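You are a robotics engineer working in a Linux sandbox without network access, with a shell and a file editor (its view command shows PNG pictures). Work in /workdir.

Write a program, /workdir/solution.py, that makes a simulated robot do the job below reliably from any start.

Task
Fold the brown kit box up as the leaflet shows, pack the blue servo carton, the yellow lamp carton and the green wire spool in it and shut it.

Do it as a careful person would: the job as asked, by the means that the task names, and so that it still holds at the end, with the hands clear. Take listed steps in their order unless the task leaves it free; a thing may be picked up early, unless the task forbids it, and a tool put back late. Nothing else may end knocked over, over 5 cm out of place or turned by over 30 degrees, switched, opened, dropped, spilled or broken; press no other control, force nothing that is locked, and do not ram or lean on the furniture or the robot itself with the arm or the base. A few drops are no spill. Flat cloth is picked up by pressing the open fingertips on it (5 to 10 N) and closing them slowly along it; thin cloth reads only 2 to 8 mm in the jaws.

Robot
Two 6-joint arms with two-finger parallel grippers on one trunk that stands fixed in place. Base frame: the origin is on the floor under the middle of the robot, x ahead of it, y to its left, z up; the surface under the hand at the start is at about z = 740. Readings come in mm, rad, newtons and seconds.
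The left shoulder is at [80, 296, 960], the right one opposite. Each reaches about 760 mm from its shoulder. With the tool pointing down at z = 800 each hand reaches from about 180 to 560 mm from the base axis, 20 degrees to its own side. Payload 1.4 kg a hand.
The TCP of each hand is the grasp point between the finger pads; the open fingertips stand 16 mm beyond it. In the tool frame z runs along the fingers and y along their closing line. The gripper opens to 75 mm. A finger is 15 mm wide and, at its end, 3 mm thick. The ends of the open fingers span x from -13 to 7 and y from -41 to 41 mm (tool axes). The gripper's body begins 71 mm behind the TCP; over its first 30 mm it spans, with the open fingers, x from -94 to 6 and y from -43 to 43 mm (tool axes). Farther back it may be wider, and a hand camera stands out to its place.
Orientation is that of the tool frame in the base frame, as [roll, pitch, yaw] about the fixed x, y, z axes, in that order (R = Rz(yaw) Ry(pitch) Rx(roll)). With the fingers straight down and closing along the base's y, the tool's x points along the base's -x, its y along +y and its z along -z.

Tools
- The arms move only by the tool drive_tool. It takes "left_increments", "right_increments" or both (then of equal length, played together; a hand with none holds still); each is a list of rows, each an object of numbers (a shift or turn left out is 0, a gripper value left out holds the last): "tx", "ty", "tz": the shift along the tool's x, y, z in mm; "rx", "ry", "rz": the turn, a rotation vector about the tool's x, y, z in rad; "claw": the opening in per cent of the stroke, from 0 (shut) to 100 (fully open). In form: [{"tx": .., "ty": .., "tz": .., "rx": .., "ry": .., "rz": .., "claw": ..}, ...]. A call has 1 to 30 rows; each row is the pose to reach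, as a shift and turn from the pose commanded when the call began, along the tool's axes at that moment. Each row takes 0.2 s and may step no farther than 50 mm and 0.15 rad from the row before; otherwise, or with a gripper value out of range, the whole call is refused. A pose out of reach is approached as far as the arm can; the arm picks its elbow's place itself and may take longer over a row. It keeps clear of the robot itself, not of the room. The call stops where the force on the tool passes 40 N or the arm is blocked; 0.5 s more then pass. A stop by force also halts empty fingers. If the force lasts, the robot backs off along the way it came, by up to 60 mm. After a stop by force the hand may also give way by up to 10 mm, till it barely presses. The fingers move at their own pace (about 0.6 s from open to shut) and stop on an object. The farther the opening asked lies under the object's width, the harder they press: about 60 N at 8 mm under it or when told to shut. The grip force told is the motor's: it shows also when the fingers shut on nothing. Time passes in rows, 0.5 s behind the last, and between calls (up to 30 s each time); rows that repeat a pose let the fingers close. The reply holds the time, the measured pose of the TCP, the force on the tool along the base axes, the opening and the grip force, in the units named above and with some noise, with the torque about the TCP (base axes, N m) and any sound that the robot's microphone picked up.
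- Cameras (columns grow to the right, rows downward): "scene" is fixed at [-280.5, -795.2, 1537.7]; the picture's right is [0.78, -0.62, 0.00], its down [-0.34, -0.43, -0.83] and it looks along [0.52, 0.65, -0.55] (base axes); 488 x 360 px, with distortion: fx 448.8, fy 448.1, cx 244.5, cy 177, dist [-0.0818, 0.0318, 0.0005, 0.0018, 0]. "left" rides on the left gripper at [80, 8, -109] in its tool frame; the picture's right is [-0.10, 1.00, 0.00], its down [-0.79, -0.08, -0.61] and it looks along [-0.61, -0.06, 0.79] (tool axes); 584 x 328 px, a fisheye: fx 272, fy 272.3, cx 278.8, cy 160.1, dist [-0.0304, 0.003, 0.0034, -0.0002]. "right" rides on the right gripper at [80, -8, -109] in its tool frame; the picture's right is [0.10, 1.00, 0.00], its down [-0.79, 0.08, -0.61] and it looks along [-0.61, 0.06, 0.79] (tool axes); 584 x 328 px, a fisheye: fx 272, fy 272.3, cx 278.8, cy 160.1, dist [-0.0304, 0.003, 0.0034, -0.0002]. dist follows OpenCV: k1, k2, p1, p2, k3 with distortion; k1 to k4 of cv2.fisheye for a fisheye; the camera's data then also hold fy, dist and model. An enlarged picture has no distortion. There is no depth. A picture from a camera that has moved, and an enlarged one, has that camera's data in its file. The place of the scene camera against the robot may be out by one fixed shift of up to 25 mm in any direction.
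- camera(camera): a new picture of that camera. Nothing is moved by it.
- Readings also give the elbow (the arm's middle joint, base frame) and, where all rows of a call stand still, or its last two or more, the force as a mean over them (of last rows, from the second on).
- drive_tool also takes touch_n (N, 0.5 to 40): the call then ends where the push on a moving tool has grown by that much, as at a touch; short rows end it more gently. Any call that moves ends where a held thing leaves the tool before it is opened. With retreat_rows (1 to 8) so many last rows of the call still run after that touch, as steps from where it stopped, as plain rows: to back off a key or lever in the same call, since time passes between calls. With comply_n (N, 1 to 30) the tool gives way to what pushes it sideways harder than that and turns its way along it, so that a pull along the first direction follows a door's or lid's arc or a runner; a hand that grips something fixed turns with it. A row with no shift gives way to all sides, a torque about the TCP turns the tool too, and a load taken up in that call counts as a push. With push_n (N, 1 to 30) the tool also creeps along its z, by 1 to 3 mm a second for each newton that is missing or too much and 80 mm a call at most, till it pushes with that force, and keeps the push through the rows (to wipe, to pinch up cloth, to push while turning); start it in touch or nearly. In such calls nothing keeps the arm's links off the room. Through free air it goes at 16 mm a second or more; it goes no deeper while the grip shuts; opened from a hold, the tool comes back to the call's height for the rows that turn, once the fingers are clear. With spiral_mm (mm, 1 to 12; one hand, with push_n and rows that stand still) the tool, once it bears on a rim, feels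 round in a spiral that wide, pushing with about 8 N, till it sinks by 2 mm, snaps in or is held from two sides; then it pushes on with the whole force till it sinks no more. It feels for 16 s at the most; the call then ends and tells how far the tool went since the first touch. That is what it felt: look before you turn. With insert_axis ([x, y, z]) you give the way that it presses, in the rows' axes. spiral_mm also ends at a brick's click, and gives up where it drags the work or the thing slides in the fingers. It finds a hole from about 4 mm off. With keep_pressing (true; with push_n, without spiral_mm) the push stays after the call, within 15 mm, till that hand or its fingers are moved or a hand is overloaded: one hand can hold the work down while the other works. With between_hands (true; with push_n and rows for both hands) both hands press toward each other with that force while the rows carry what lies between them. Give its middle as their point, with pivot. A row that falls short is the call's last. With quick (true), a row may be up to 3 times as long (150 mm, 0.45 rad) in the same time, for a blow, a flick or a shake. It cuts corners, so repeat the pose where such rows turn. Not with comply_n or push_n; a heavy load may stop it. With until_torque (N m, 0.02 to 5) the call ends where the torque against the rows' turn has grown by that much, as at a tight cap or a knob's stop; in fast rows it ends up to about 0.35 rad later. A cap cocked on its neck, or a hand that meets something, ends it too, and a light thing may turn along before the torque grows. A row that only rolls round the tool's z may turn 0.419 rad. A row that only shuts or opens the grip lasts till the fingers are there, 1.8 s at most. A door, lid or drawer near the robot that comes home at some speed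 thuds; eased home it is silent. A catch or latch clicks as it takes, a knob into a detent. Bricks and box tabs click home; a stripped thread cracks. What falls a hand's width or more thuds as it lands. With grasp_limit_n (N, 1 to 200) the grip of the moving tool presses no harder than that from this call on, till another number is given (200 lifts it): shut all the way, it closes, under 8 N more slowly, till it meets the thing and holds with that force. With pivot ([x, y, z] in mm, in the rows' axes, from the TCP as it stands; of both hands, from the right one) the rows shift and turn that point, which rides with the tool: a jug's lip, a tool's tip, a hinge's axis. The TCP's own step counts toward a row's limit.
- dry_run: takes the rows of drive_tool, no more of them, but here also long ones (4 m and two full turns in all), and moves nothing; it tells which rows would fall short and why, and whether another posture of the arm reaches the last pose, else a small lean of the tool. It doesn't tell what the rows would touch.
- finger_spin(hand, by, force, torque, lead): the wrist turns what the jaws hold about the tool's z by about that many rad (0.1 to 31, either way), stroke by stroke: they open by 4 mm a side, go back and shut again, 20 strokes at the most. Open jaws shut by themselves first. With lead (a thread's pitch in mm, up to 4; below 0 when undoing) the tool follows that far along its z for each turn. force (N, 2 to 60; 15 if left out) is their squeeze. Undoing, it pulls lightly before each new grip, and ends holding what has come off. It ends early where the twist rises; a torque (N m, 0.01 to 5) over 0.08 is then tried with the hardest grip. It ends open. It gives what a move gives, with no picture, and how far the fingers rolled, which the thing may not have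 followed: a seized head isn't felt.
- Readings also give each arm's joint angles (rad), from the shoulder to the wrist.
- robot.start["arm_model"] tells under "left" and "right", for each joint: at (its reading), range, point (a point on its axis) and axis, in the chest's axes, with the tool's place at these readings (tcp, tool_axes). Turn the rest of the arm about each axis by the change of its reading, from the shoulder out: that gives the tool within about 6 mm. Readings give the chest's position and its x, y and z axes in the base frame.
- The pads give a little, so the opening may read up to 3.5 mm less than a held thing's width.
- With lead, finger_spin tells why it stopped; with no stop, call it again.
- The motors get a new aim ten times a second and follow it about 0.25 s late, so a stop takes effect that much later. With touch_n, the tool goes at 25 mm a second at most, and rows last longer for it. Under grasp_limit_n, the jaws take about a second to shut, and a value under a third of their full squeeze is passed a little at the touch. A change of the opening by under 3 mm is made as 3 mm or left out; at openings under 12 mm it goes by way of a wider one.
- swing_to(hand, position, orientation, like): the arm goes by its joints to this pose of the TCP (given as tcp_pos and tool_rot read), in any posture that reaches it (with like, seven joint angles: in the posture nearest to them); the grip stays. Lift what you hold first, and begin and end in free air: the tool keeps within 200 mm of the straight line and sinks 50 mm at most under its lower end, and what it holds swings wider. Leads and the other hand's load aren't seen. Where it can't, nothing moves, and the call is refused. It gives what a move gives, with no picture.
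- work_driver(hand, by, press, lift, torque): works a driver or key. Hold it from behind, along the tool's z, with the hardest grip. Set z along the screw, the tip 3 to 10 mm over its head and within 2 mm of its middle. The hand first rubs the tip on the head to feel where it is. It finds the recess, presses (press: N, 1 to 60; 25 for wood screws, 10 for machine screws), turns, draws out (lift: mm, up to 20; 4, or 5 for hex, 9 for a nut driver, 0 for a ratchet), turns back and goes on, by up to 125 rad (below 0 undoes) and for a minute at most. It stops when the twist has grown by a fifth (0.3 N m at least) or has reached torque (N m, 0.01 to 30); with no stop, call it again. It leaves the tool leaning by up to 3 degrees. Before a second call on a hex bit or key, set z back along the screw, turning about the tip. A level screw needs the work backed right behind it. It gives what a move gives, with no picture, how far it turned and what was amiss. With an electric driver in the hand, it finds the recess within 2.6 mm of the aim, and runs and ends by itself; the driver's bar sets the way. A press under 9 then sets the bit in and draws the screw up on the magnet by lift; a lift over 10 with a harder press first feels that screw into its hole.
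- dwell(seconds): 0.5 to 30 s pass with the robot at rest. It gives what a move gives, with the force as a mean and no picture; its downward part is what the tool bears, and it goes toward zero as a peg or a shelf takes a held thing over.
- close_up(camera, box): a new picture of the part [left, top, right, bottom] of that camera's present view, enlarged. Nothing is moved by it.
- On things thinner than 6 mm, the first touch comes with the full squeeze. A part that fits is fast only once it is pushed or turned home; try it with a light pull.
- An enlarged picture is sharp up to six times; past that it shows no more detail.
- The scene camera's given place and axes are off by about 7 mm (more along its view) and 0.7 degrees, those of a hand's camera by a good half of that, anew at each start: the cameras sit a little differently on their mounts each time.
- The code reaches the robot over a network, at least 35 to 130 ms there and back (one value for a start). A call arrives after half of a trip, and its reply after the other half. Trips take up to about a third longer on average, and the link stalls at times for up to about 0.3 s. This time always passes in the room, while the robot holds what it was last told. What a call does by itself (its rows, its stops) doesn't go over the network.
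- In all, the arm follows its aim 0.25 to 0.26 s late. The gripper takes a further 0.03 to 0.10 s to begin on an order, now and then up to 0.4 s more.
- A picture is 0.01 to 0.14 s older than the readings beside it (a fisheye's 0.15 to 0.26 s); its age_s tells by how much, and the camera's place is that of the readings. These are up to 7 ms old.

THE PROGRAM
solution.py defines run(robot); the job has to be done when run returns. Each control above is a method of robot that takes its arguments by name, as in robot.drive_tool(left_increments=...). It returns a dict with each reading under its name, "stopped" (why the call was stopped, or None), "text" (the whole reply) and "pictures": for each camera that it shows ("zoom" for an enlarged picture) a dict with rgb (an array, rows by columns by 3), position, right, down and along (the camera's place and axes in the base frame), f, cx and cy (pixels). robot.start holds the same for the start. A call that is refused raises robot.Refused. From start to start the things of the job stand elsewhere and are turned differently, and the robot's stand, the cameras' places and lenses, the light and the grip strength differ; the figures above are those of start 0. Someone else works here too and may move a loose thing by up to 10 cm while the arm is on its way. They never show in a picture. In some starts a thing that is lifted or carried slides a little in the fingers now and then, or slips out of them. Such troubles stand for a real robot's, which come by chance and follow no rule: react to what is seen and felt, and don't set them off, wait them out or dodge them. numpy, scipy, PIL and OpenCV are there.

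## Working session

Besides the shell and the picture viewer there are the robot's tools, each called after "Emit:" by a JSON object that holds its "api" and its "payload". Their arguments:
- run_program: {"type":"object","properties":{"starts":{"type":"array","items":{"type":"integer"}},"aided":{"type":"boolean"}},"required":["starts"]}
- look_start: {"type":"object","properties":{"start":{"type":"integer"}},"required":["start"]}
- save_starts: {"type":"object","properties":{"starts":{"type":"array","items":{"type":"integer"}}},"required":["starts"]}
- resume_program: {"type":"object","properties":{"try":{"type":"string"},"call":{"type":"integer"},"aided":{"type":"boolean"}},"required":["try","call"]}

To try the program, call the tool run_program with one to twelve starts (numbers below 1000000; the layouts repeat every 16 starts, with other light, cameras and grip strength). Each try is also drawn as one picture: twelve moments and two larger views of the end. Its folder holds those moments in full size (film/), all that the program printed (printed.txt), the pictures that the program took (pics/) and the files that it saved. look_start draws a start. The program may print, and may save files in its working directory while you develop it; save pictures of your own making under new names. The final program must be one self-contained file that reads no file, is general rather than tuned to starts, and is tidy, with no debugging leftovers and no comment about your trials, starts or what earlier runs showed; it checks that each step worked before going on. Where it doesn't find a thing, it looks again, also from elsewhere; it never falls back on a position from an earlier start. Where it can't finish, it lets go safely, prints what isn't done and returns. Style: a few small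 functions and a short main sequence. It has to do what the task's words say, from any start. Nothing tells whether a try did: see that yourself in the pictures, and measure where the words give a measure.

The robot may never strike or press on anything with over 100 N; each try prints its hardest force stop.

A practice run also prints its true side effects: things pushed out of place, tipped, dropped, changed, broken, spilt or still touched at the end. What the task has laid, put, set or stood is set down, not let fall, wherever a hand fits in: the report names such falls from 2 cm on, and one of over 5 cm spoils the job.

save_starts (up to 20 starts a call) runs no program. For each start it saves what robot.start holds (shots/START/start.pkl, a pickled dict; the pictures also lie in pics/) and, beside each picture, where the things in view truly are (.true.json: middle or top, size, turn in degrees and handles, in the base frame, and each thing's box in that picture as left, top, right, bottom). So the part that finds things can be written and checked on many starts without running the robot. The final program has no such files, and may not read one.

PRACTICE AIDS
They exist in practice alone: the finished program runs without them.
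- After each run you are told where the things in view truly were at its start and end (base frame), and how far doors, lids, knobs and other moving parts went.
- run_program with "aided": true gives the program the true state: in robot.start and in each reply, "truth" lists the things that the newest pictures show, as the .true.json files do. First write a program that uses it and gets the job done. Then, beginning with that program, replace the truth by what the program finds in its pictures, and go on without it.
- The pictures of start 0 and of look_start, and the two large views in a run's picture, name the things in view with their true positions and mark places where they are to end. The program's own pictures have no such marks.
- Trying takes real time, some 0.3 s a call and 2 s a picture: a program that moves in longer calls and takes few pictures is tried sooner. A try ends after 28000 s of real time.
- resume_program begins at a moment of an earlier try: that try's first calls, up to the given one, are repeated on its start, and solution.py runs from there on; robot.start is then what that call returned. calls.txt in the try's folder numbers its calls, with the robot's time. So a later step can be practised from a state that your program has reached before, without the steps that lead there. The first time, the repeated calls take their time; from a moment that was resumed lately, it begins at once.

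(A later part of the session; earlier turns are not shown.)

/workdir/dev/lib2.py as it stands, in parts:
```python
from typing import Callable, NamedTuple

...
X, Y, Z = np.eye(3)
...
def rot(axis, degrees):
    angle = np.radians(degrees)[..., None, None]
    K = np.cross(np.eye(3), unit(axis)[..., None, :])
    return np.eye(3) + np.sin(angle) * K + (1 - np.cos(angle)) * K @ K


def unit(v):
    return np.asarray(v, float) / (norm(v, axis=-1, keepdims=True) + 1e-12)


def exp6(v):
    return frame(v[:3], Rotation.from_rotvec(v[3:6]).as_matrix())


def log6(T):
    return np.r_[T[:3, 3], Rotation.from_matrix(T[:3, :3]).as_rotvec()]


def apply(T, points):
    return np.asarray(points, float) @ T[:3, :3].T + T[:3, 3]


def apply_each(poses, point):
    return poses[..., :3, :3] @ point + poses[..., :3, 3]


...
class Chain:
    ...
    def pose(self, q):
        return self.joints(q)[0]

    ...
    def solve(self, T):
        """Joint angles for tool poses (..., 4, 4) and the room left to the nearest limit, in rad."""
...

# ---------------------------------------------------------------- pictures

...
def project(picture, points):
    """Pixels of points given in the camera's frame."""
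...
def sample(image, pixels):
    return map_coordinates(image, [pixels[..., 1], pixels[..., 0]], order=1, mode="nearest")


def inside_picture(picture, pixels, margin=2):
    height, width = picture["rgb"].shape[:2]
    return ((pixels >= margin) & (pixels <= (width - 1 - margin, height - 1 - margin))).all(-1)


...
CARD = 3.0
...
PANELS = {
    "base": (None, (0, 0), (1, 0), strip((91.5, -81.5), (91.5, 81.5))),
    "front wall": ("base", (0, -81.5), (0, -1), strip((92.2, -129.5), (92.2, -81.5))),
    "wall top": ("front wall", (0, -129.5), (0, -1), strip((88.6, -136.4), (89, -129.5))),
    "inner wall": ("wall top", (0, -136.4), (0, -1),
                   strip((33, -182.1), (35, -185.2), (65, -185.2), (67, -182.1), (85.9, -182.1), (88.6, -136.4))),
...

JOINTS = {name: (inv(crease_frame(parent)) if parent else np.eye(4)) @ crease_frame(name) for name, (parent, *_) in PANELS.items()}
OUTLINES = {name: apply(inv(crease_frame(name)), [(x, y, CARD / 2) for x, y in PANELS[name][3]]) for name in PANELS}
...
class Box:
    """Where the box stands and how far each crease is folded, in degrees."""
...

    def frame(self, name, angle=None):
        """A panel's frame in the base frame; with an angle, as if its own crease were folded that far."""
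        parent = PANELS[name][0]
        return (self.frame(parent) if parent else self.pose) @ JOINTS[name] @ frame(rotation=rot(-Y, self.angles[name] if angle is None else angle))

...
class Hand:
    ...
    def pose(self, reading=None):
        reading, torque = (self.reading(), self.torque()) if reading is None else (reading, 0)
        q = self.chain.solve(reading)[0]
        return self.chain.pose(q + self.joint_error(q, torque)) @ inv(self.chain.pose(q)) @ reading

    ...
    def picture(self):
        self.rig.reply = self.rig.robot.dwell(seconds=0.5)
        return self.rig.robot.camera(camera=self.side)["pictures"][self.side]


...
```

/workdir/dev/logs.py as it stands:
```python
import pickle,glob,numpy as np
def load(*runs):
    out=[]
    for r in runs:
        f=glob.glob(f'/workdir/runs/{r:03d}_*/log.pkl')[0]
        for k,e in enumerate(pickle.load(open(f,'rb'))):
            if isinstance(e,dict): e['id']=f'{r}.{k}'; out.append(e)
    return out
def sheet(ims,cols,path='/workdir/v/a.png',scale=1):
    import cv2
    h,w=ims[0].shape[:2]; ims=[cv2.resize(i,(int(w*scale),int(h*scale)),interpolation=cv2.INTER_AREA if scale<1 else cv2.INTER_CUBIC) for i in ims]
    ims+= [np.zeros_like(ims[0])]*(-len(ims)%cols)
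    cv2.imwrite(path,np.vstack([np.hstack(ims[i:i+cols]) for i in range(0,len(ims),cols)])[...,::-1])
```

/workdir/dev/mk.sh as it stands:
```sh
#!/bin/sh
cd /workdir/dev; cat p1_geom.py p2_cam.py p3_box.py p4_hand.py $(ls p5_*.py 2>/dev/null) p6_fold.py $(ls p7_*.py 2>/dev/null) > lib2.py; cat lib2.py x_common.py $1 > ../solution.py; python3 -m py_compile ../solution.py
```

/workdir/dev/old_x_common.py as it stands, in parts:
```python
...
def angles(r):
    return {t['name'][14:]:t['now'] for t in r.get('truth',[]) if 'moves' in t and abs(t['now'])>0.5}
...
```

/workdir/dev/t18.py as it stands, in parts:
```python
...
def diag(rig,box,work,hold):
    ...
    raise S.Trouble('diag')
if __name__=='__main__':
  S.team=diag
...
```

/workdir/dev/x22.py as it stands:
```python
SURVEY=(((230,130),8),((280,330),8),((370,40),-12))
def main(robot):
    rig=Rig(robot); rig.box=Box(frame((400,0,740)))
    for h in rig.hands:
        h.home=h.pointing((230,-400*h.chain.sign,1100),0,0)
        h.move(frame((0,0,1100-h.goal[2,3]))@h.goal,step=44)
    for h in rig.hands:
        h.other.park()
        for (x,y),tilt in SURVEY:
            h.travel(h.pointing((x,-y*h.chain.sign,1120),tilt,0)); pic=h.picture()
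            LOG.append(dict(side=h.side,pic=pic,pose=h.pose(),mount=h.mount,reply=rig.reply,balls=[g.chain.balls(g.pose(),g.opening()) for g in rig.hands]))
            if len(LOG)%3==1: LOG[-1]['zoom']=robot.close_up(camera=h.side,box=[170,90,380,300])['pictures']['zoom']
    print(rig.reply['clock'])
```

View /workdir/v/a.png

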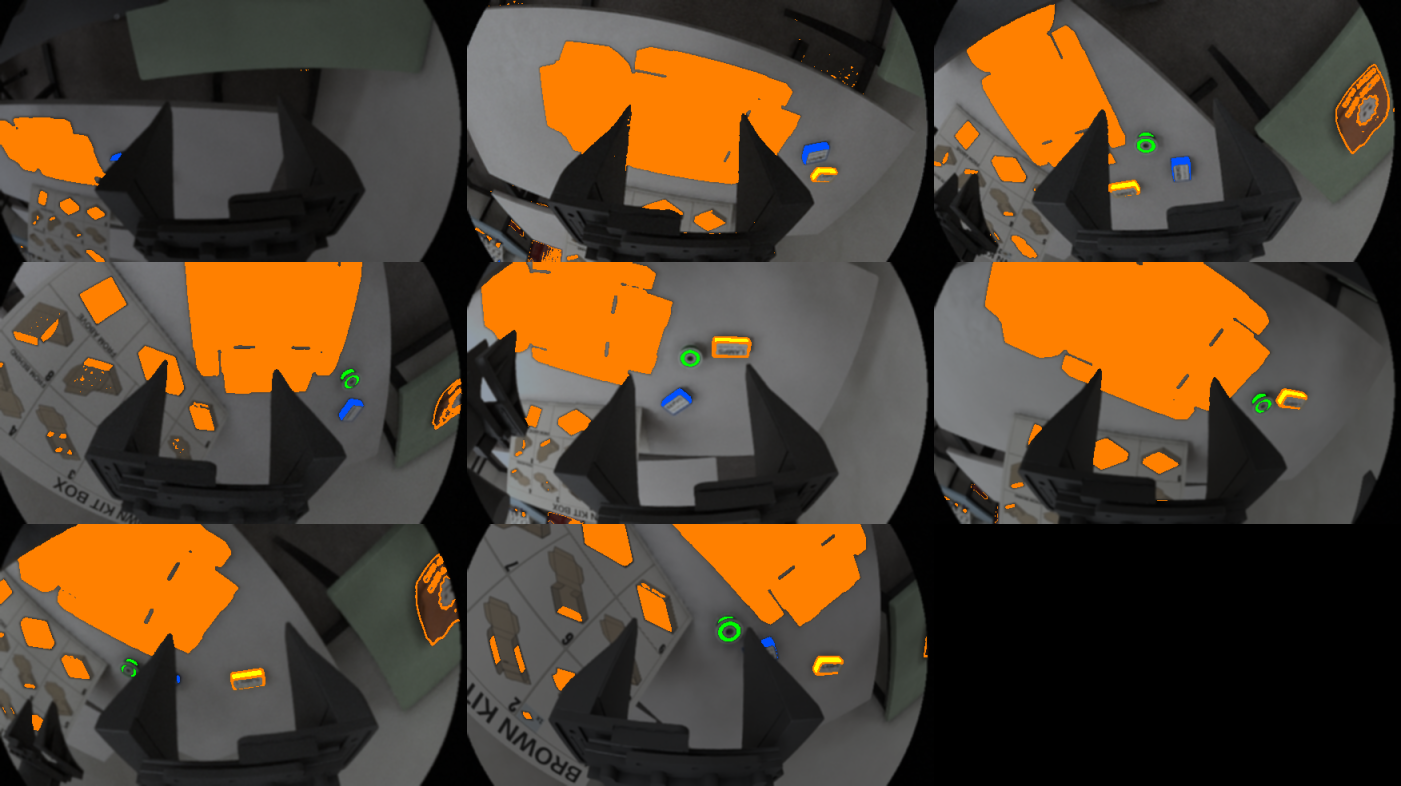

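```bash
cd /workdir/dev; cat > p5_see.py <<'EOF'


# ---------------------------------------------------------------- seeing the box

def table_grey(rgb):
    """The colour cast of a camera, from the bright and dull parts of its picture."""
    pixels = rgb.reshape(-1, 3) + 1.0
    light = pixels.mean(1)
    grey = np.median(pixels[(light > np.median(light)) & (pixels[:, 0] < 1.35 * pixels[:, 2]) & (pixels.max(1) < 248)], 0)
    return grey / grey.mean()


class View:
    """A picture with its camera's pose, its colours, and the balls of the arms that may hide things in it."""

    def __init__(self, picture, camera, grey, arms):
        self.picture, self.camera = picture, camera
        self.arms = arms[norm(arms[:, :3] - camera[:3, 3], axis=1) > arms[:, 3] + 25]
        red, green, blue = cv2.split(cv2.GaussianBlur(picture["rgb"] / grey, (0, 0), 0.7) + 3)
        self.light, self.warmth = (red + green + blue) / 3, red - blue
        warm, lush, lit = np.log(red / blue), np.log(green / red), self.light > 22
        self.colours = {"brown": lit & (warm > 0.17) & (lush < -0.24 * warm) & (lush > -0.55 * warm),
                        "yellow": lit & (warm > 0.6) & (lush > -0.24 * warm) & (lush < 0),
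                        "blue": lit & (warm < -0.4) & (blue > 1.1 * green),
                        "green": lit & (lush > 0.33) & (green > 1.08 * blue)}

    def pixels(self, points):
        return project(self.picture, apply(inv(self.camera), points))

    def shows(self, points):
        """Whether the points are in the picture with no arm in front of them."""
        rays, balls = points - self.camera[:3, 3], self.arms[:, :3] - self.camera[:3, 3]
        ahead = unit(rays) @ balls.T
        hidden = (ahead > np.sqrt((balls * balls).sum(1) - self.arms[:, 3] ** 2)) & (ahead < norm(rays, axis=-1, keepdims=True) + 20)
        return inside_picture(self.picture, self.pixels(points), 4) & ~hidden.any(-1) & (unit(rays) @ self.camera[:3, 2] > 0.5)


def edge_samples():
    """Points along all the panels' outlines: the panel's number, the point and the outline's direction in its frame."""
    rows = [(k, a + t * (b - a), unit(b - a)) for k, outline in enumerate(OUTLINES.values())
            for a, b in zip(outline, np.roll(outline, -1, 0)) for t in np.arange(3, norm(b - a) - 1, 6) / norm(b - a)]
    return map(np.array, zip(*rows))


def hangs_on(panel, crease):
    return panel is not None and (panel == crease or hangs_on(PANELS[panel][0], crease))


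EDGE_PANEL, EDGE_POINT, EDGE_WAY = edge_samples()
HANGS_ON = np.array([[hangs_on(panel, crease) for crease in CREASES] for panel in PANELS])
STENCILS = np.array([cv2.fillPoly(np.zeros((200, 220), np.uint8), [(outline[:, :2] + (5, 110)).round().astype(int)], 1)
                     for outline in OUTLINES.values()])


def first_hit(frames, eye, points):
    """The panel that each ray from the eye through the points meets first, or -1, and how far behind its point."""
    local = inv(frames)
    origin, rays = apply_each(local, eye)[:, None], unit(points - eye) @ np.swapaxes(local[:, :3, :3], 1, 2)
    far = -origin[..., 2] / (rays[..., 2] + 1e-9)
    x, y = np.moveaxis(np.clip(origin[..., :2] + far[..., None] * rays[..., :2] + (5.5, 110.5), 0, (219, 199 + 20)).astype(int), -1, 0)
    far = np.where((far > 0) & (STENCILS[np.arange(len(frames))[:, None], y.clip(0, 199), x] > 0), far, np.inf)
    return np.where(far.min(0) < np.inf, far.argmin(0), -1), far.min(0) - norm(points - eye, axis=-1)


def visible_edges(view, box):
    """The box's edges that show in a view: points, directions across them, a pixel's size there, whether card lies
    behind, and how far they shift with the box's pose, its creases and the camera's pose."""
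    frames, eye = np.array([box.frame(name) for name in PANELS]), view.camera[:3, 3]
    own = frames[EDGE_PANEL]
    points, along = ((own[:, :3, :3] @ v[..., None])[..., 0] for v in (EDGE_POINT, EDGE_WAY))
    normal, sight = own[:, :3, 2], points + own[:, :3, 3] - eye
    outward = np.cross(along, normal)
    points = eye + sight - CARD / 2 * normal * np.sign(dot(normal, sight) * dot(outward, sight))[:, None]
    across, size = unit(np.cross(along, sight)), norm(sight, axis=1) / view.picture["f"]
    across *= np.sign(dot(across, outward))[:, None]
    inner, _ = first_hit(frames, eye, points - across * (2.5 * size + CARD / 2 * abs(dot(across, normal)))[:, None])
    outer, behind = first_hit(frames, eye, points + across * (2.5 * size + 1)[:, None])
    contrast = (outer < 0) | (abs(dot(normal, frames[outer, :3, 2])) < 0.85) & (behind > -10)
    seen = (inner == EDGE_PANEL) & contrast & view.shows(points) & (abs(dot(along, unit(sight))) < 0.93)
    points, across = points[seen], across[seen]

    def turning(pivots, axes):
        return np.radians(np.einsum("npk,pk->np", np.cross(points[:, None] - pivots, across[:, None]), axes))

    shift = np.c_[across @ box.pose[:3, :2], turning(box.pose[None, :3, 3], Z[None]),
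                  turning(frames[1:, :3, 3], -frames[1:, :3, 1]) * HANGS_ON[EDGE_PANEL[seen]],
                  -across @ view.camera[:3, :3], -turning(eye[None], view.camera[:3, :3].T)]
    return points, across, size[seen], outer[seen] >= 0, shift


def edge_offsets(view, points, across, size, on_card, spread):
    """How far across from each point the picture shows an edge, or nan; the spread tells how far off it may be."""
    steps = np.arange(-1, 1.001, 1 / 60)[None] * 30 * size[:, None]
    pixels = view.pixels(points[:, None] + steps[..., None] * across[:, None])
    light, warmth = sample(view.light, pixels), sample(view.warmth, pixels)
    fall = np.where(on_card[:, None], abs(light[:, :-4] - light[:, 4:]), warmth[:, :-4] - warmth[:, 4:])
    a, b, c, steps = fall[:, :-2], fall[:, 1:-1], fall[:, 2:], steps[:, 3:-3]
    strength = b / (np.minimum(light[:, :-6], light[:, 6:]) + 10)
    merit = (b >= a) * (b > c) * (strength > 0.06) * np.sqrt(strength.clip(0, 0.3)) * np.exp(-0.5 * (steps / spread[:, None]) ** 2)
    best = np.arange(len(points)), merit.argmax(1)
    offsets = steps[best] + size / 4 * ((a - c) / np.minimum(a - 2 * b + c, -1e-6))[best]
    return np.where(merit[best] > 0.01, offsets, np.nan)


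class Fit(NamedTuple):
    """A box fitted to a picture, with the camera's pose, the doubt that is left, and how many edge points match and miss."""
    box: Box
    camera: np.ndarray
    doubt: np.ndarray
    matches: int
    misses: int

    @property
    def merit(self):
        return self.matches - self.misses


def fit_box(view, box, doubt, start=0):
    """Fit the box's pose, its creases and the camera's pose to the edges in a view. The doubt tells how far off
    each of them may be, in mm and degrees, and the start where to begin."""
    view, camera, x = copy(view), view.camera, start + 0 * doubt
    for share in (0.7, 0.45, 0.25, 0.12, 0.06, 0.03, 0):
        view.camera, fitted = camera @ exp6(np.r_[x[-6:-3], np.radians(x[-3:])]), box.changed(x[:-6])
        points, across, size, on_card, shift = visible_edges(view, fitted)
        noise, vague = 0.4 + size * (0.4 + 0.5 * on_card), share * norm(shift * doubt, axis=1)
        offsets = edge_offsets(view, points, across, size, on_card, np.hypot(vague, 2 * noise))
        wanted, step = np.nan_to_num(offsets), 0 * x
        for scale in (1, 0.5, 0.3, 0.3):
            weights = np.isfinite(offsets) / (np.hypot(noise, scale * vague) ** 2 + (wanted - shift @ step) ** 2) / 3
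            information = shift.T @ (weights[:, None] * shift) + np.diag(doubt ** -2.0)
            step = np.linalg.solve(information, shift.T @ (weights * wanted) - x / doubt ** 2)
        x = x + step
    matches = np.sum(abs(offsets - shift @ step) < 1.2 * noise)
    return Fit(box.changed(x[:-6]), camera @ exp6(np.r_[x[-6:-3], np.radians(x[-3:])]), np.sqrt(np.diag(inv(information))),
               matches, len(points) - matches)
EOF
python3 - <<'EOF'
s=open('p1_geom.py').read()
s=s.replace("from typing import","from copy import copy\nfrom typing import")
s=s.replace("def exp6(v):","def dot(a, b):\n    return (a * b).sum(-1)\n\n\ndef exp6(v):")
open('p1_geom.py','w').write(s)
s=open('p3_box.py').read()
s=s.replace("JOINTS = {","CREASES = list(PANELS)[1:]\nJOINTS = {",1)
s=s.replace("    def frame(self, name, angle=None):",'''    def changed(self, change):
        """The box shifted along its x and y, turned, and with each crease folded further."""
        return Box(self.pose @ frame((*change[:2], 0), rot(Z, change[2])),
                   {name: self.angles[name] + more for name, more in zip(CREASES, change[3:])})

    def frame(self, name, angle=None):''')
open('p3_box.py','w').write(s)
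s=open('p5_see.py').read()
s=s.replace("np.zeros((200, 220), np.uint8)","np.zeros((220, 200), np.uint8)").replace("0, (219, 199 + 20))","0, (199, 219))").replace("y.clip(0, 199), x]","y, x]")
open('p5_see.py','w').write(s)
EOF
./mk.sh x22.py; cat > an21.py <<'EOF'
from logs import *
from lib2 import *
import time,sys
np.set_printoptions(precision=1,suppress=True,linewidth=200)
for n,o in OUTLINES.items(): assert cv2.contourArea(o[:,:2].astype('f4'),True)>0,n; assert o[:,0].min()>-4 and o[:,0].max()<190 and abs(o[:,1]).max()<105,n
st=pickle.load(open('/workdir/shots/2/start.pkl','rb')); GREY={c:table_grey(st['pictures'][c]['rgb']) for c in('left','right')}
SH=[''.join(w[0] for w in k.split()) for k in CREASES]
def view_of(e): return View(e['pic'],e['pose']@e['mount'],GREY[e['side']],np.vstack(e['balls']))
def draw(v,fit,s=1.5):
    v=copy(v); v.camera=fit.camera; im=cv2.resize(v.picture['rgb'],None,fx=s,fy=s,interpolation=cv2.INTER_CUBIC)
    p,a,size,card,J=visible_edges(v,fit.box); o=edge_offsets(v,p,a,size,card,2+0*size)
    for u,ok,c in zip(v.pixels(p),abs(o)<1.2*(.4+size*(.4+.5*card)),card): cv2.circle(im,tuple(int(t) for t in (u+.5)*s),2,((0,255,255) if c else (0,255,0)) if ok else (255,0,0),-1)
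    return im
if __name__=='__main__':
  L=load(45,46,50,52,53,54,55); rng=np.random.default_rng(0); ims=[]; t0=time.time(); E=[]
  for e in L:
    v=view_of(e); T=Box(*e['true']); d=np.r_[3,3,1,[5]*14,1,1,1,.3,.3,.3]
    err=rng.normal(size=17)*d[:17]; err[3:]*=[T.angles[c]>3 for c in CREASES]; d[3:17]=[5 if T.angles[c]>3 else .7 for c in CREASES]
    f=fit_box(v,T.changed(err),d); dp=log6(inv(T.pose)@f.box.pose)
    da=np.array([f.box.angles[c]-T.angles[c] for c in CREASES]); E+=[(s,a,q) for s,a,q,q0 in zip(SH,da,f.doubt[3:17],d[3:17]) if q0>1]
    print(e['id'],f.matches,f.misses,dp[:2],'%.1f'%np.degrees(dp[5]),f.doubt[:3],' '.join(f'{s}{a:+.0f}/{q:.1f}' for s,a,q,q0 in zip(SH,da,f.doubt[3:17],d[3:17]) if q<3 and q0>1 and abs(a)>2.5))
    im=draw(v,f,1); cv2.putText(im,e['id'],(5,20),0,.6,(255,255,0),2); ims.append(im)
  print((time.time()-t0)/len(L))
  for lo,hi in ((0,1),(1,1.5),(1.5,2),(2,3),(3,6)):
    a=np.array([a for s,a,q in E if lo<=q<hi]); print(lo,len(a),np.percentile(abs(a),(50,90,99)))
  sheet(ims[::6][:12],3,scale=.9)
EOF
OMP_NUM_THREADS=1 python3 an21.py
```

```text
Traceback (most recent call last):
  File "/workdir/dev/an21.py", line 5, in <module>
    for n,o in OUTLINES.items(): assert cv2.contourArea(o[:,:2].astype('f4'),True)>0,n; assert o[:,0].min()>-4 and o[:,0].max()<190 and abs(o[:,1]).max()<105,n
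                                                                                               ^^^^^^^^^^^^^^^^^^^^^^^^^^^^^^^^^^^^^^^^^^^^^^^^^^^^^^^^^^^^^^
AssertionError: base
```

View /workdir/v/a.png

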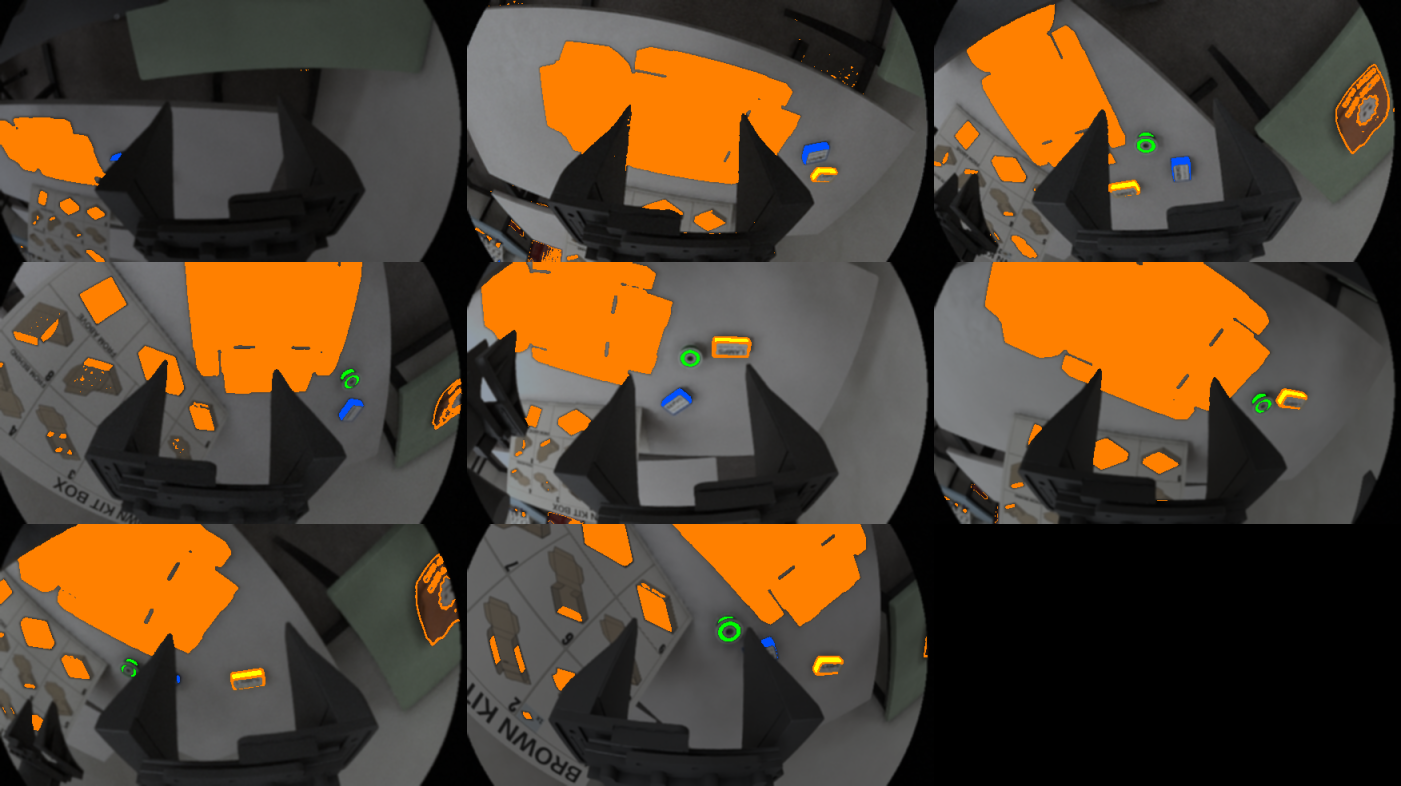

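```bash
cd /workdir/dev; ls; wc -l p*.py x_common.py; cat p1_geom.py p2_cam.py
```

```text
a.out
an10.py
an11.py
an12.py
an13.py
an14.py
an15.py
an2.py
an20.py
an21.py
an3.py
an4.py
an5.py
an6.py
an7.py
an8.py
an9.py
b.out
build.sh
cal0.pkl
call.sh
fake.py
last.sh
layouts.py
lib.py
lib2.py
lid.sh
logs.py
mk.sh
old_p4_hand.py
old_p6_048.py
old_p6_block.py
old_p6_pad.py
old_p6_pry.py
old_x_common.py
outline.pkl
p1_geom.py
p2_cam.py
p3_box.py
p3_tmp.py
p4_hand.py
p5_see.py
p6_fold.py
p7_lid.py
t1.py
t10.py
t11.py
t12.py
t13.py
t14.py
t15.py
t16.py
t17.py
t18.py
t19.py
t2.py
t20.py
t21.out
t21.py
t22.py
t23.py
t3.py
t4.py
t5.py
t6.py
t7.py
t8.py
t9.py
tr.py
vis0.py
x1.py
x10.py
x11.py
x12.py
x13.py
x14.py
x15.py
x16.py
x17.py
x18.py
x19.py
x2.py
x20.py
x21.py
x22.py
x3.py
x4.py
x5.py
x6.py
x7.py
x8.py
x9.py
x_common.py
  172 p1_geom.py
  107 p2_cam.py
   72 p3_box.py
   30 p3_tmp.py
  225 p4_hand.py
  135 p5_see.py
  295 p6_fold.py
  133 p7_lid.py
   62 x_common.py
 1231 total
from copy import copy
from typing import Callable, NamedTuple

import cv2
import numpy as np
from numpy.linalg import inv, norm
from scipy.ndimage import map_coordinates
from scipy.spatial.transform import Rotation

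TABLE_Z = 740.0
ROBOT_BLOCKS = (((-200, -445, 805), (162, 445, 885)), ((10, 250, 885), (115, 350, 1000)), ((10, -350, 885), (115, -250, 1000)))
X, Y, Z = np.eye(3)


# ---------------------------------------------------------------- rigid frames

def frame(position=(0, 0, 0), rotation=np.eye(3)):
    """One pose, or an array of poses."""
    T = np.zeros(np.broadcast_shapes(np.shape(position)[:-1], np.shape(rotation)[:-2]) + (4, 4))
    T[..., :3, :3], T[..., :3, 3], T[..., 3, 3] = rotation, position, 1
    return T


def rot(axis, degrees):
    angle = np.radians(degrees)[..., None, None]
    K = np.cross(np.eye(3), unit(axis)[..., None, :])
    return np.eye(3) + np.sin(angle) * K + (1 - np.cos(angle)) * K @ K


def unit(v):
    return np.asarray(v, float) / (norm(v, axis=-1, keepdims=True) + 1e-12)


def dot(a, b):
    return (a * b).sum(-1)


def exp6(v):
    return frame(v[:3], Rotation.from_rotvec(v[3:6]).as_matrix())


def log6(T):
    return np.r_[T[:3, 3], Rotation.from_matrix(T[:3, :3]).as_rotvec()]


def apply(T, points):
    return np.asarray(points, float) @ T[:3, :3].T + T[:3, 3]


def apply_each(poses, point):
    return poses[..., :3, :3] @ point + poses[..., :3, 3]


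def grid(*values):
    """All combinations, as one array for each list of values."""
    return [a.ravel() for a in np.meshgrid(*values, indexing="ij")]


def block_distance(points, low, high):
    outside = points - np.clip(points, low, high)
    return np.sqrt(np.einsum("...k,...k", outside, outside))


def turn_about(point, axis, degrees):
    R = rot(axis, degrees)
    return frame(point - R @ point, R)


# ---------------------------------------------------------------- kinematics

class Chain:
    """Forward and inverse kinematics of one arm, from the robot's own arm model."""

    JOINTS = [0, 1, 3, 4, 5, 6]
    FINGER_BALLS, UPPER_BALLS = 8, 3
    MASSES = (0.0, 1.5, 1.0, 0.5, 0.4, 0.7)

    def __init__(self, start, side):
        model = start["arm_model"][side]
        chest = frame(start["chest position"], np.transpose(start["chest axes"]))
        self.at = np.array(model["at"])[self.JOINTS]
        self.low, self.high = np.array(model["range"])[self.JOINTS].T
        self.points = apply(chest, model["point"])[self.JOINTS]
        self.axes = unit(model["axis"])[self.JOINTS] @ chest[:3, :3].T
        self.tool = chest @ frame(model["tcp"], Rotation.from_matrix(np.transpose(model["tool_axes"])).as_matrix())
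        self.sign = np.sign(self.axes[0, 2])
        tool, p, _ = self.joints(np.array([0, 0, 0, 0, np.pi / 2, 0]))
        self.base = p[0, :2]
        self.shoulder = np.array([p[1, 0] - p[0, 0], p[1, 2]])
        self.upper, self.lower, self.link = norm(p[2] - p[1]), norm(p[3] - p[2]), p[4, 2] - p[3, 2]
        self.bend = np.arctan2(p[3, 0] - p[2, 0], p[3, 2] - p[2, 2])
        self.wrist = apply(inv(tool), p[3] + self.link * Z)

    def joints(self, q):
        """Tool pose, and a point on each joint's axis with the axis' direction, for joint angles (..., 6)."""
        turns = rot(self.axes, np.degrees(q - self.at))
        T = frame(self.points - (turns @ self.points[..., None])[..., 0], turns)
        for k in range(1, 6):
            T[..., k, :, :] = T[..., k - 1, :, :] @ T[..., k, :, :]
        points, axes = ((T[..., :3, :3] @ v[..., None])[..., 0] for v in (self.points, self.axes))
        return T[..., 5, :, :] @ self.tool, points + T[..., :3, 3], axes

    def pose(self, q):
        return self.joints(q)[0]

    def sweep(self, start, end):
        """Tool poses from one set of joint angles to another, a row apart."""
        rate = [self.jacobian(start + k * (end - start)) @ (end - start) for k in (0, 0.5, 1)]
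        count = int(max(max(norm(v[:3]) / 40, norm(v[3:]) / 0.118) for v in rate)) + 1
        return self.pose(np.linspace(start, end, count + 1)[1:])

    def jacobian(self, q):
        T, points, axes = self.joints(q)
        return np.c_[np.cross(axes, T[:3, 3] - points), axes].T

    def gravity(self, q):
        """Rough torque of the links' weight on each joint, in N m."""
        T, points, axes = self.joints(q)
        ends = np.vstack([points[1:], apply(T, (-44, 0, -60))])
        moments = np.cross((points + ends)[None] / 2 - points[:, None], -Z) * np.array(self.MASSES)[:, None]
        return 0.0098 * np.triu(np.einsum("jmk,jk->jm", moments, axes)).sum(1)

    def solve(self, T):
        """Joint angles for tool poses (..., 4, 4) and the room left to the nearest limit, in rad."""
        w = T[..., :3, :3] @ self.wrist + T[..., :3, 3]
        heading = np.arctan2(w[..., 1] - self.base[1], w[..., 0] - self.base[0])
        c, s = np.cos(heading), np.sin(heading)
        x, z = (np.stack([c * T[..., 0, k] + s * T[..., 1, k], c * T[..., 1, k] - s * T[..., 0, k], T[..., 2, k]], -1)
                for k in (0, 2))
        pitch = np.arctan2(z[..., 0], z[..., 2]) % (2 * np.pi)
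        x0 = np.stack([np.cos(pitch), 0 * pitch, -np.sin(pitch)], -1)
        roll = np.arctan2((x * np.cross(z, x0)).sum(-1), (x * x0).sum(-1))
        r = norm(w[..., :2] - self.base, axis=-1) - self.shoulder[0] - self.link * np.sin(pitch)
        h = w[..., 2] - self.shoulder[1] - self.link * np.cos(pitch)
        cosine = (r * r + h * h - self.upper ** 2 - self.lower ** 2) / (2 * self.upper * self.lower)
        knee = np.arccos(np.clip(cosine, -1, 1))
        lift = np.arctan2(r, h) - np.arctan2(self.lower * np.sin(knee), self.upper + self.lower * np.cos(knee))
        elbow = knee - self.bend
        q = np.stack([self.sign * heading, lift, elbow, pitch - lift - elbow,
                      np.pi / 2 - self.sign * np.arcsin(np.clip(z[..., 1], -1, 1)), self.sign * roll], -1)
        room = np.minimum(q - self.low, self.high - q).min(-1)
        return q, np.minimum(room, np.where(cosine < 1, (knee - 0.25) / 2, 0.875 - cosine))

    def balls(self, T, opening):
        """Balls (x, y, z, radius) that cover the hand, the wrist and the forearm at tool poses (..., 4, 4)."""
        half = opening / 2
        finger = np.array([(-1, half + 1.5, 11, 6), (-6, half + 3, -3, 11), (-8, half + 6, -25, 15), (-28, half + 7, -33, 13)])
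        body = [*[(x, y, -57, 17) for x in (-9, -33, -57, -80) for y in (-half - 14, half + 14)],
                *[(x, y, -78, 20) for x in (-12, -44, -79) for y in (-30, 30)], (-80, 0, -102, 18),
                *[(-44, 0, z, 32) for z in (-105, -140, -175)],
                *[(x, 0, -124, 13) for x in (5, 30, 55)], (90, -8 * self.sign, -122, 36)]
        hand = np.vstack([finger, finger * (1, -1, 1, 1), body])
        centres = hand[:, :3] @ np.swapaxes(T[..., :3, :3], -1, -2) + T[..., None, :3, 3]
        q = self.solve(T)[0]
        heading, lift, pitch = self.sign * q[..., :1], q[..., 1:2], q[..., 1:4].sum(-1, keepdims=True)
        out = np.cos(heading) * X + np.sin(heading) * Y
        link, across = np.sin(pitch) * out + np.cos(pitch) * Z, np.sin(pitch) * Z - np.cos(pitch) * out
        wrist = T[..., :3, :3] @ self.wrist + T[..., :3, 3]
        knuckle = wrist - self.link * link
        shoulder = np.r_[self.base, self.shoulder[1]] + self.shoulder[0] * out
        elbow = shoulder + self.upper * (np.sin(lift) * out + np.cos(lift) * Z)
        arm = [wrist + 70 * across, knuckle + 25 * link + 55 * across, *np.linspace(knuckle, elbow, 6), *np.linspace(elbow, shoulder, 6)[1:4]]
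        centres = np.concatenate([centres, np.stack(arm, -2)], -2)
        radii = np.r_[hand[:, 3], 42, 35, [47] * 9]
        return np.concatenate([centres, np.broadcast_to(radii[:, None], centres.shape[:-1] + (1,))], -1)


def gap(a, b):
    """Least distance between two sets of balls."""
    p, q = a[..., :3], np.swapaxes(b[..., :3], -1, -2)
    squares = (p * p).sum(-1, keepdims=True) + (q * q).sum(-2, keepdims=True) - 2 * p @ q
    return (np.sqrt(abs(squares)) - a[..., :, None, 3] - b[..., None, :, 3]).min((-1, -2))


# ---------------------------------------------------------------- pictures

def camera_pose(picture):
    axes = np.transpose([picture["right"], picture["down"], picture["along"]])
    return frame(picture["position"], Rotation.from_matrix(axes).as_matrix())


def project(picture, points):
    """Pixels of points given in the camera's frame."""
    x, y, z = np.moveaxis(points, -1, 0)
    model, k = picture.get("model"), picture.get("dist")
    if model == "fisheye":
        r = np.hypot(x, y) + 1e-9
        t = np.arctan2(r, z)
        scale = np.where(t < 1.5, t * np.polyval([*k[::-1], 1], t * t), 50.0) / r
        a, b = x * scale, y * scale
    else:
        a, b = x / np.maximum(z, 1e-3), y / np.maximum(z, 1e-3)
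        if model == "radial":
            r2 = np.minimum(a * a + b * b, 1.0)
            g = 1 + r2 * (k[0] + r2 * (k[1] + r2 * k[4]))
            a, b = (a * g + 2 * k[2] * a * b + k[3] * (r2 + 2 * a * a),
                    b * g + k[2] * (r2 + 2 * b * b) + 2 * k[3] * a * b)
    return np.stack([picture["f"] * a + picture["cx"], picture.get("fy", picture["f"]) * b + picture["cy"]], -1)


def sample(image, pixels):
    return map_coordinates(image, [pixels[..., 1], pixels[..., 0]], order=1, mode="nearest")


def inside_picture(picture, pixels, margin=2):
    height, width = picture["rgb"].shape[:2]
    return ((pixels >= margin) & (pixels <= (width - 1 - margin, height - 1 - margin))).all(-1)


def edge_normals(picture, points, along, outward):
    """Pixels of edge points (camera's frame) and the edges' outward normals in the picture."""
    pixels = project(picture, points)
    tangent = unit(project(picture, points + 0.3 * along) - pixels)
    normal = tangent[:, ::-1] * (-1, 1)
    side = ((project(picture, points + 0.3 * outward) - pixels) * normal).sum(1)
    return pixels, normal * np.where(side < 0, -1, 1)[:, None]


def steepest_fall(image, pixels, normal, reach):
    """Where the image falls most steeply along each normal, and by how much."""
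    steps = np.arange(-reach - 1.5, reach + 1.51, 0.5)
    line = pixels[:, None] + steps[:, None] * normal[:, None]
    across = normal[:, None, ::-1] * (-1, 1)
    profile = sum(sample(image, line + k * across) for k in (-1, 0, 1)) / 3
    fall = profile[:, :-4] - profile[:, 4:]
    best = np.argmax(fall[:, 1:-1], 1) + 1
    a, b, c = (fall[np.arange(len(best)), best + k] for k in (-1, 0, 1))
    shift = steps[best + 2] + 0.5 * np.clip(0.5 * (a - c) / np.minimum(a - 2 * b + c, -1e-6), -1, 1)
    return pixels + shift[:, None] * normal, b


def robust_fit(residual, x, spread, scale, rounds=4):
    """Gauss-Newton with outliers weighed down; x is counted in units of its spread, with a prior at zero."""
    for _ in range(rounds):
        r = residual(x * spread)
        J = np.transpose([(residual((x + 0.01 * e) * spread) - r) / 0.01 for e in np.eye(len(x))])
        w = 1 / (scale * (1 + (r / scale) ** 2)) ** 2
        H = J.T @ (w[:, None] * J) + np.eye(len(x))
        x = x - np.linalg.solve(H, J.T @ (w * r) + x)
    return x, H


# ---------------------------------------------------------------- the fingers in their own camera

TIP_Z, FINGER_EDGE_X = 16.0, 6.2
FINGER_SLOPE = ((-35, -25, -15, -5, 5, 14), (-45.0, -37.85, -31.35, -24.95, -18.2, -9.8))
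FINGER_THICKNESS = ((-45, -32, -20, -9, -2, 5, 14), (20.3, 14.9, 9.8, 6.0, 4.9, 3.65, 2.05))


def finger_outline(opening):
    """Points of both fingers' silhouettes in the tool frame, with the directions along and out of them."""
    half, rows = opening / 2 + 0.95, []
    for z in np.arange(13, -35, -1.5):
        x, next_x = np.interp([z, z - 1], *FINGER_SLOPE)
        rows.append([(x, half, z), (next_x - x, 0, -1), -Y])
    for z in np.arange(13, -45, -1.5):
        y, next_y = np.interp([z, z - 1], *FINGER_THICKNESS)
        rows.append([(FINGER_EDGE_X, half + y, z), (0, next_y - y, -1), Y])
    rows += [[(FINGER_EDGE_X - 0.4, half + y, TIP_Z - 0.4), Y, X + Z] for y in (1.0, 1.2, 1.4, 1.6)]
    return np.swapaxes(np.vstack([rows, np.array(rows) * (1, -1, 1)]), 0, 1)


def fit_mount(picture, mount, opening):
    """The hand camera's pose in the tool frame, from the fingers' outline; and the share of it that fits."""
    points, along, outward = finger_outline(opening)
    dark = -picture["rgb"].mean(-1)
    zoom = picture["f"] / 272
    spread, x = np.array([4, 4, 4, 0.006, 0.006, 0.006]), np.zeros(6)
    for reach in zoom * np.array([20, 13, 8, 5, 3, 2, 1.5]):
        T = inv(mount @ exp6(x * spread))
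        pixels, normal = edge_normals(picture, apply(T, points), along @ T[:3, :3].T, outward @ T[:3, :3].T)
        edges, fall = steepest_fall(dark, pixels, normal, reach)
        seen = (fall > 8) & inside_picture(picture, edges)

        def residual(v):
            return ((project(picture, apply(inv(mount @ exp6(v)), points)) - edges) * normal).sum(1)[seen]

        x, _ = robust_fit(residual, x, spread, max(0.4 * zoom, reach / 5))
    return mount @ exp6(x * spread), np.sum(abs(residual(x * spread)) < 0.6 * zoom) / len(points)
```

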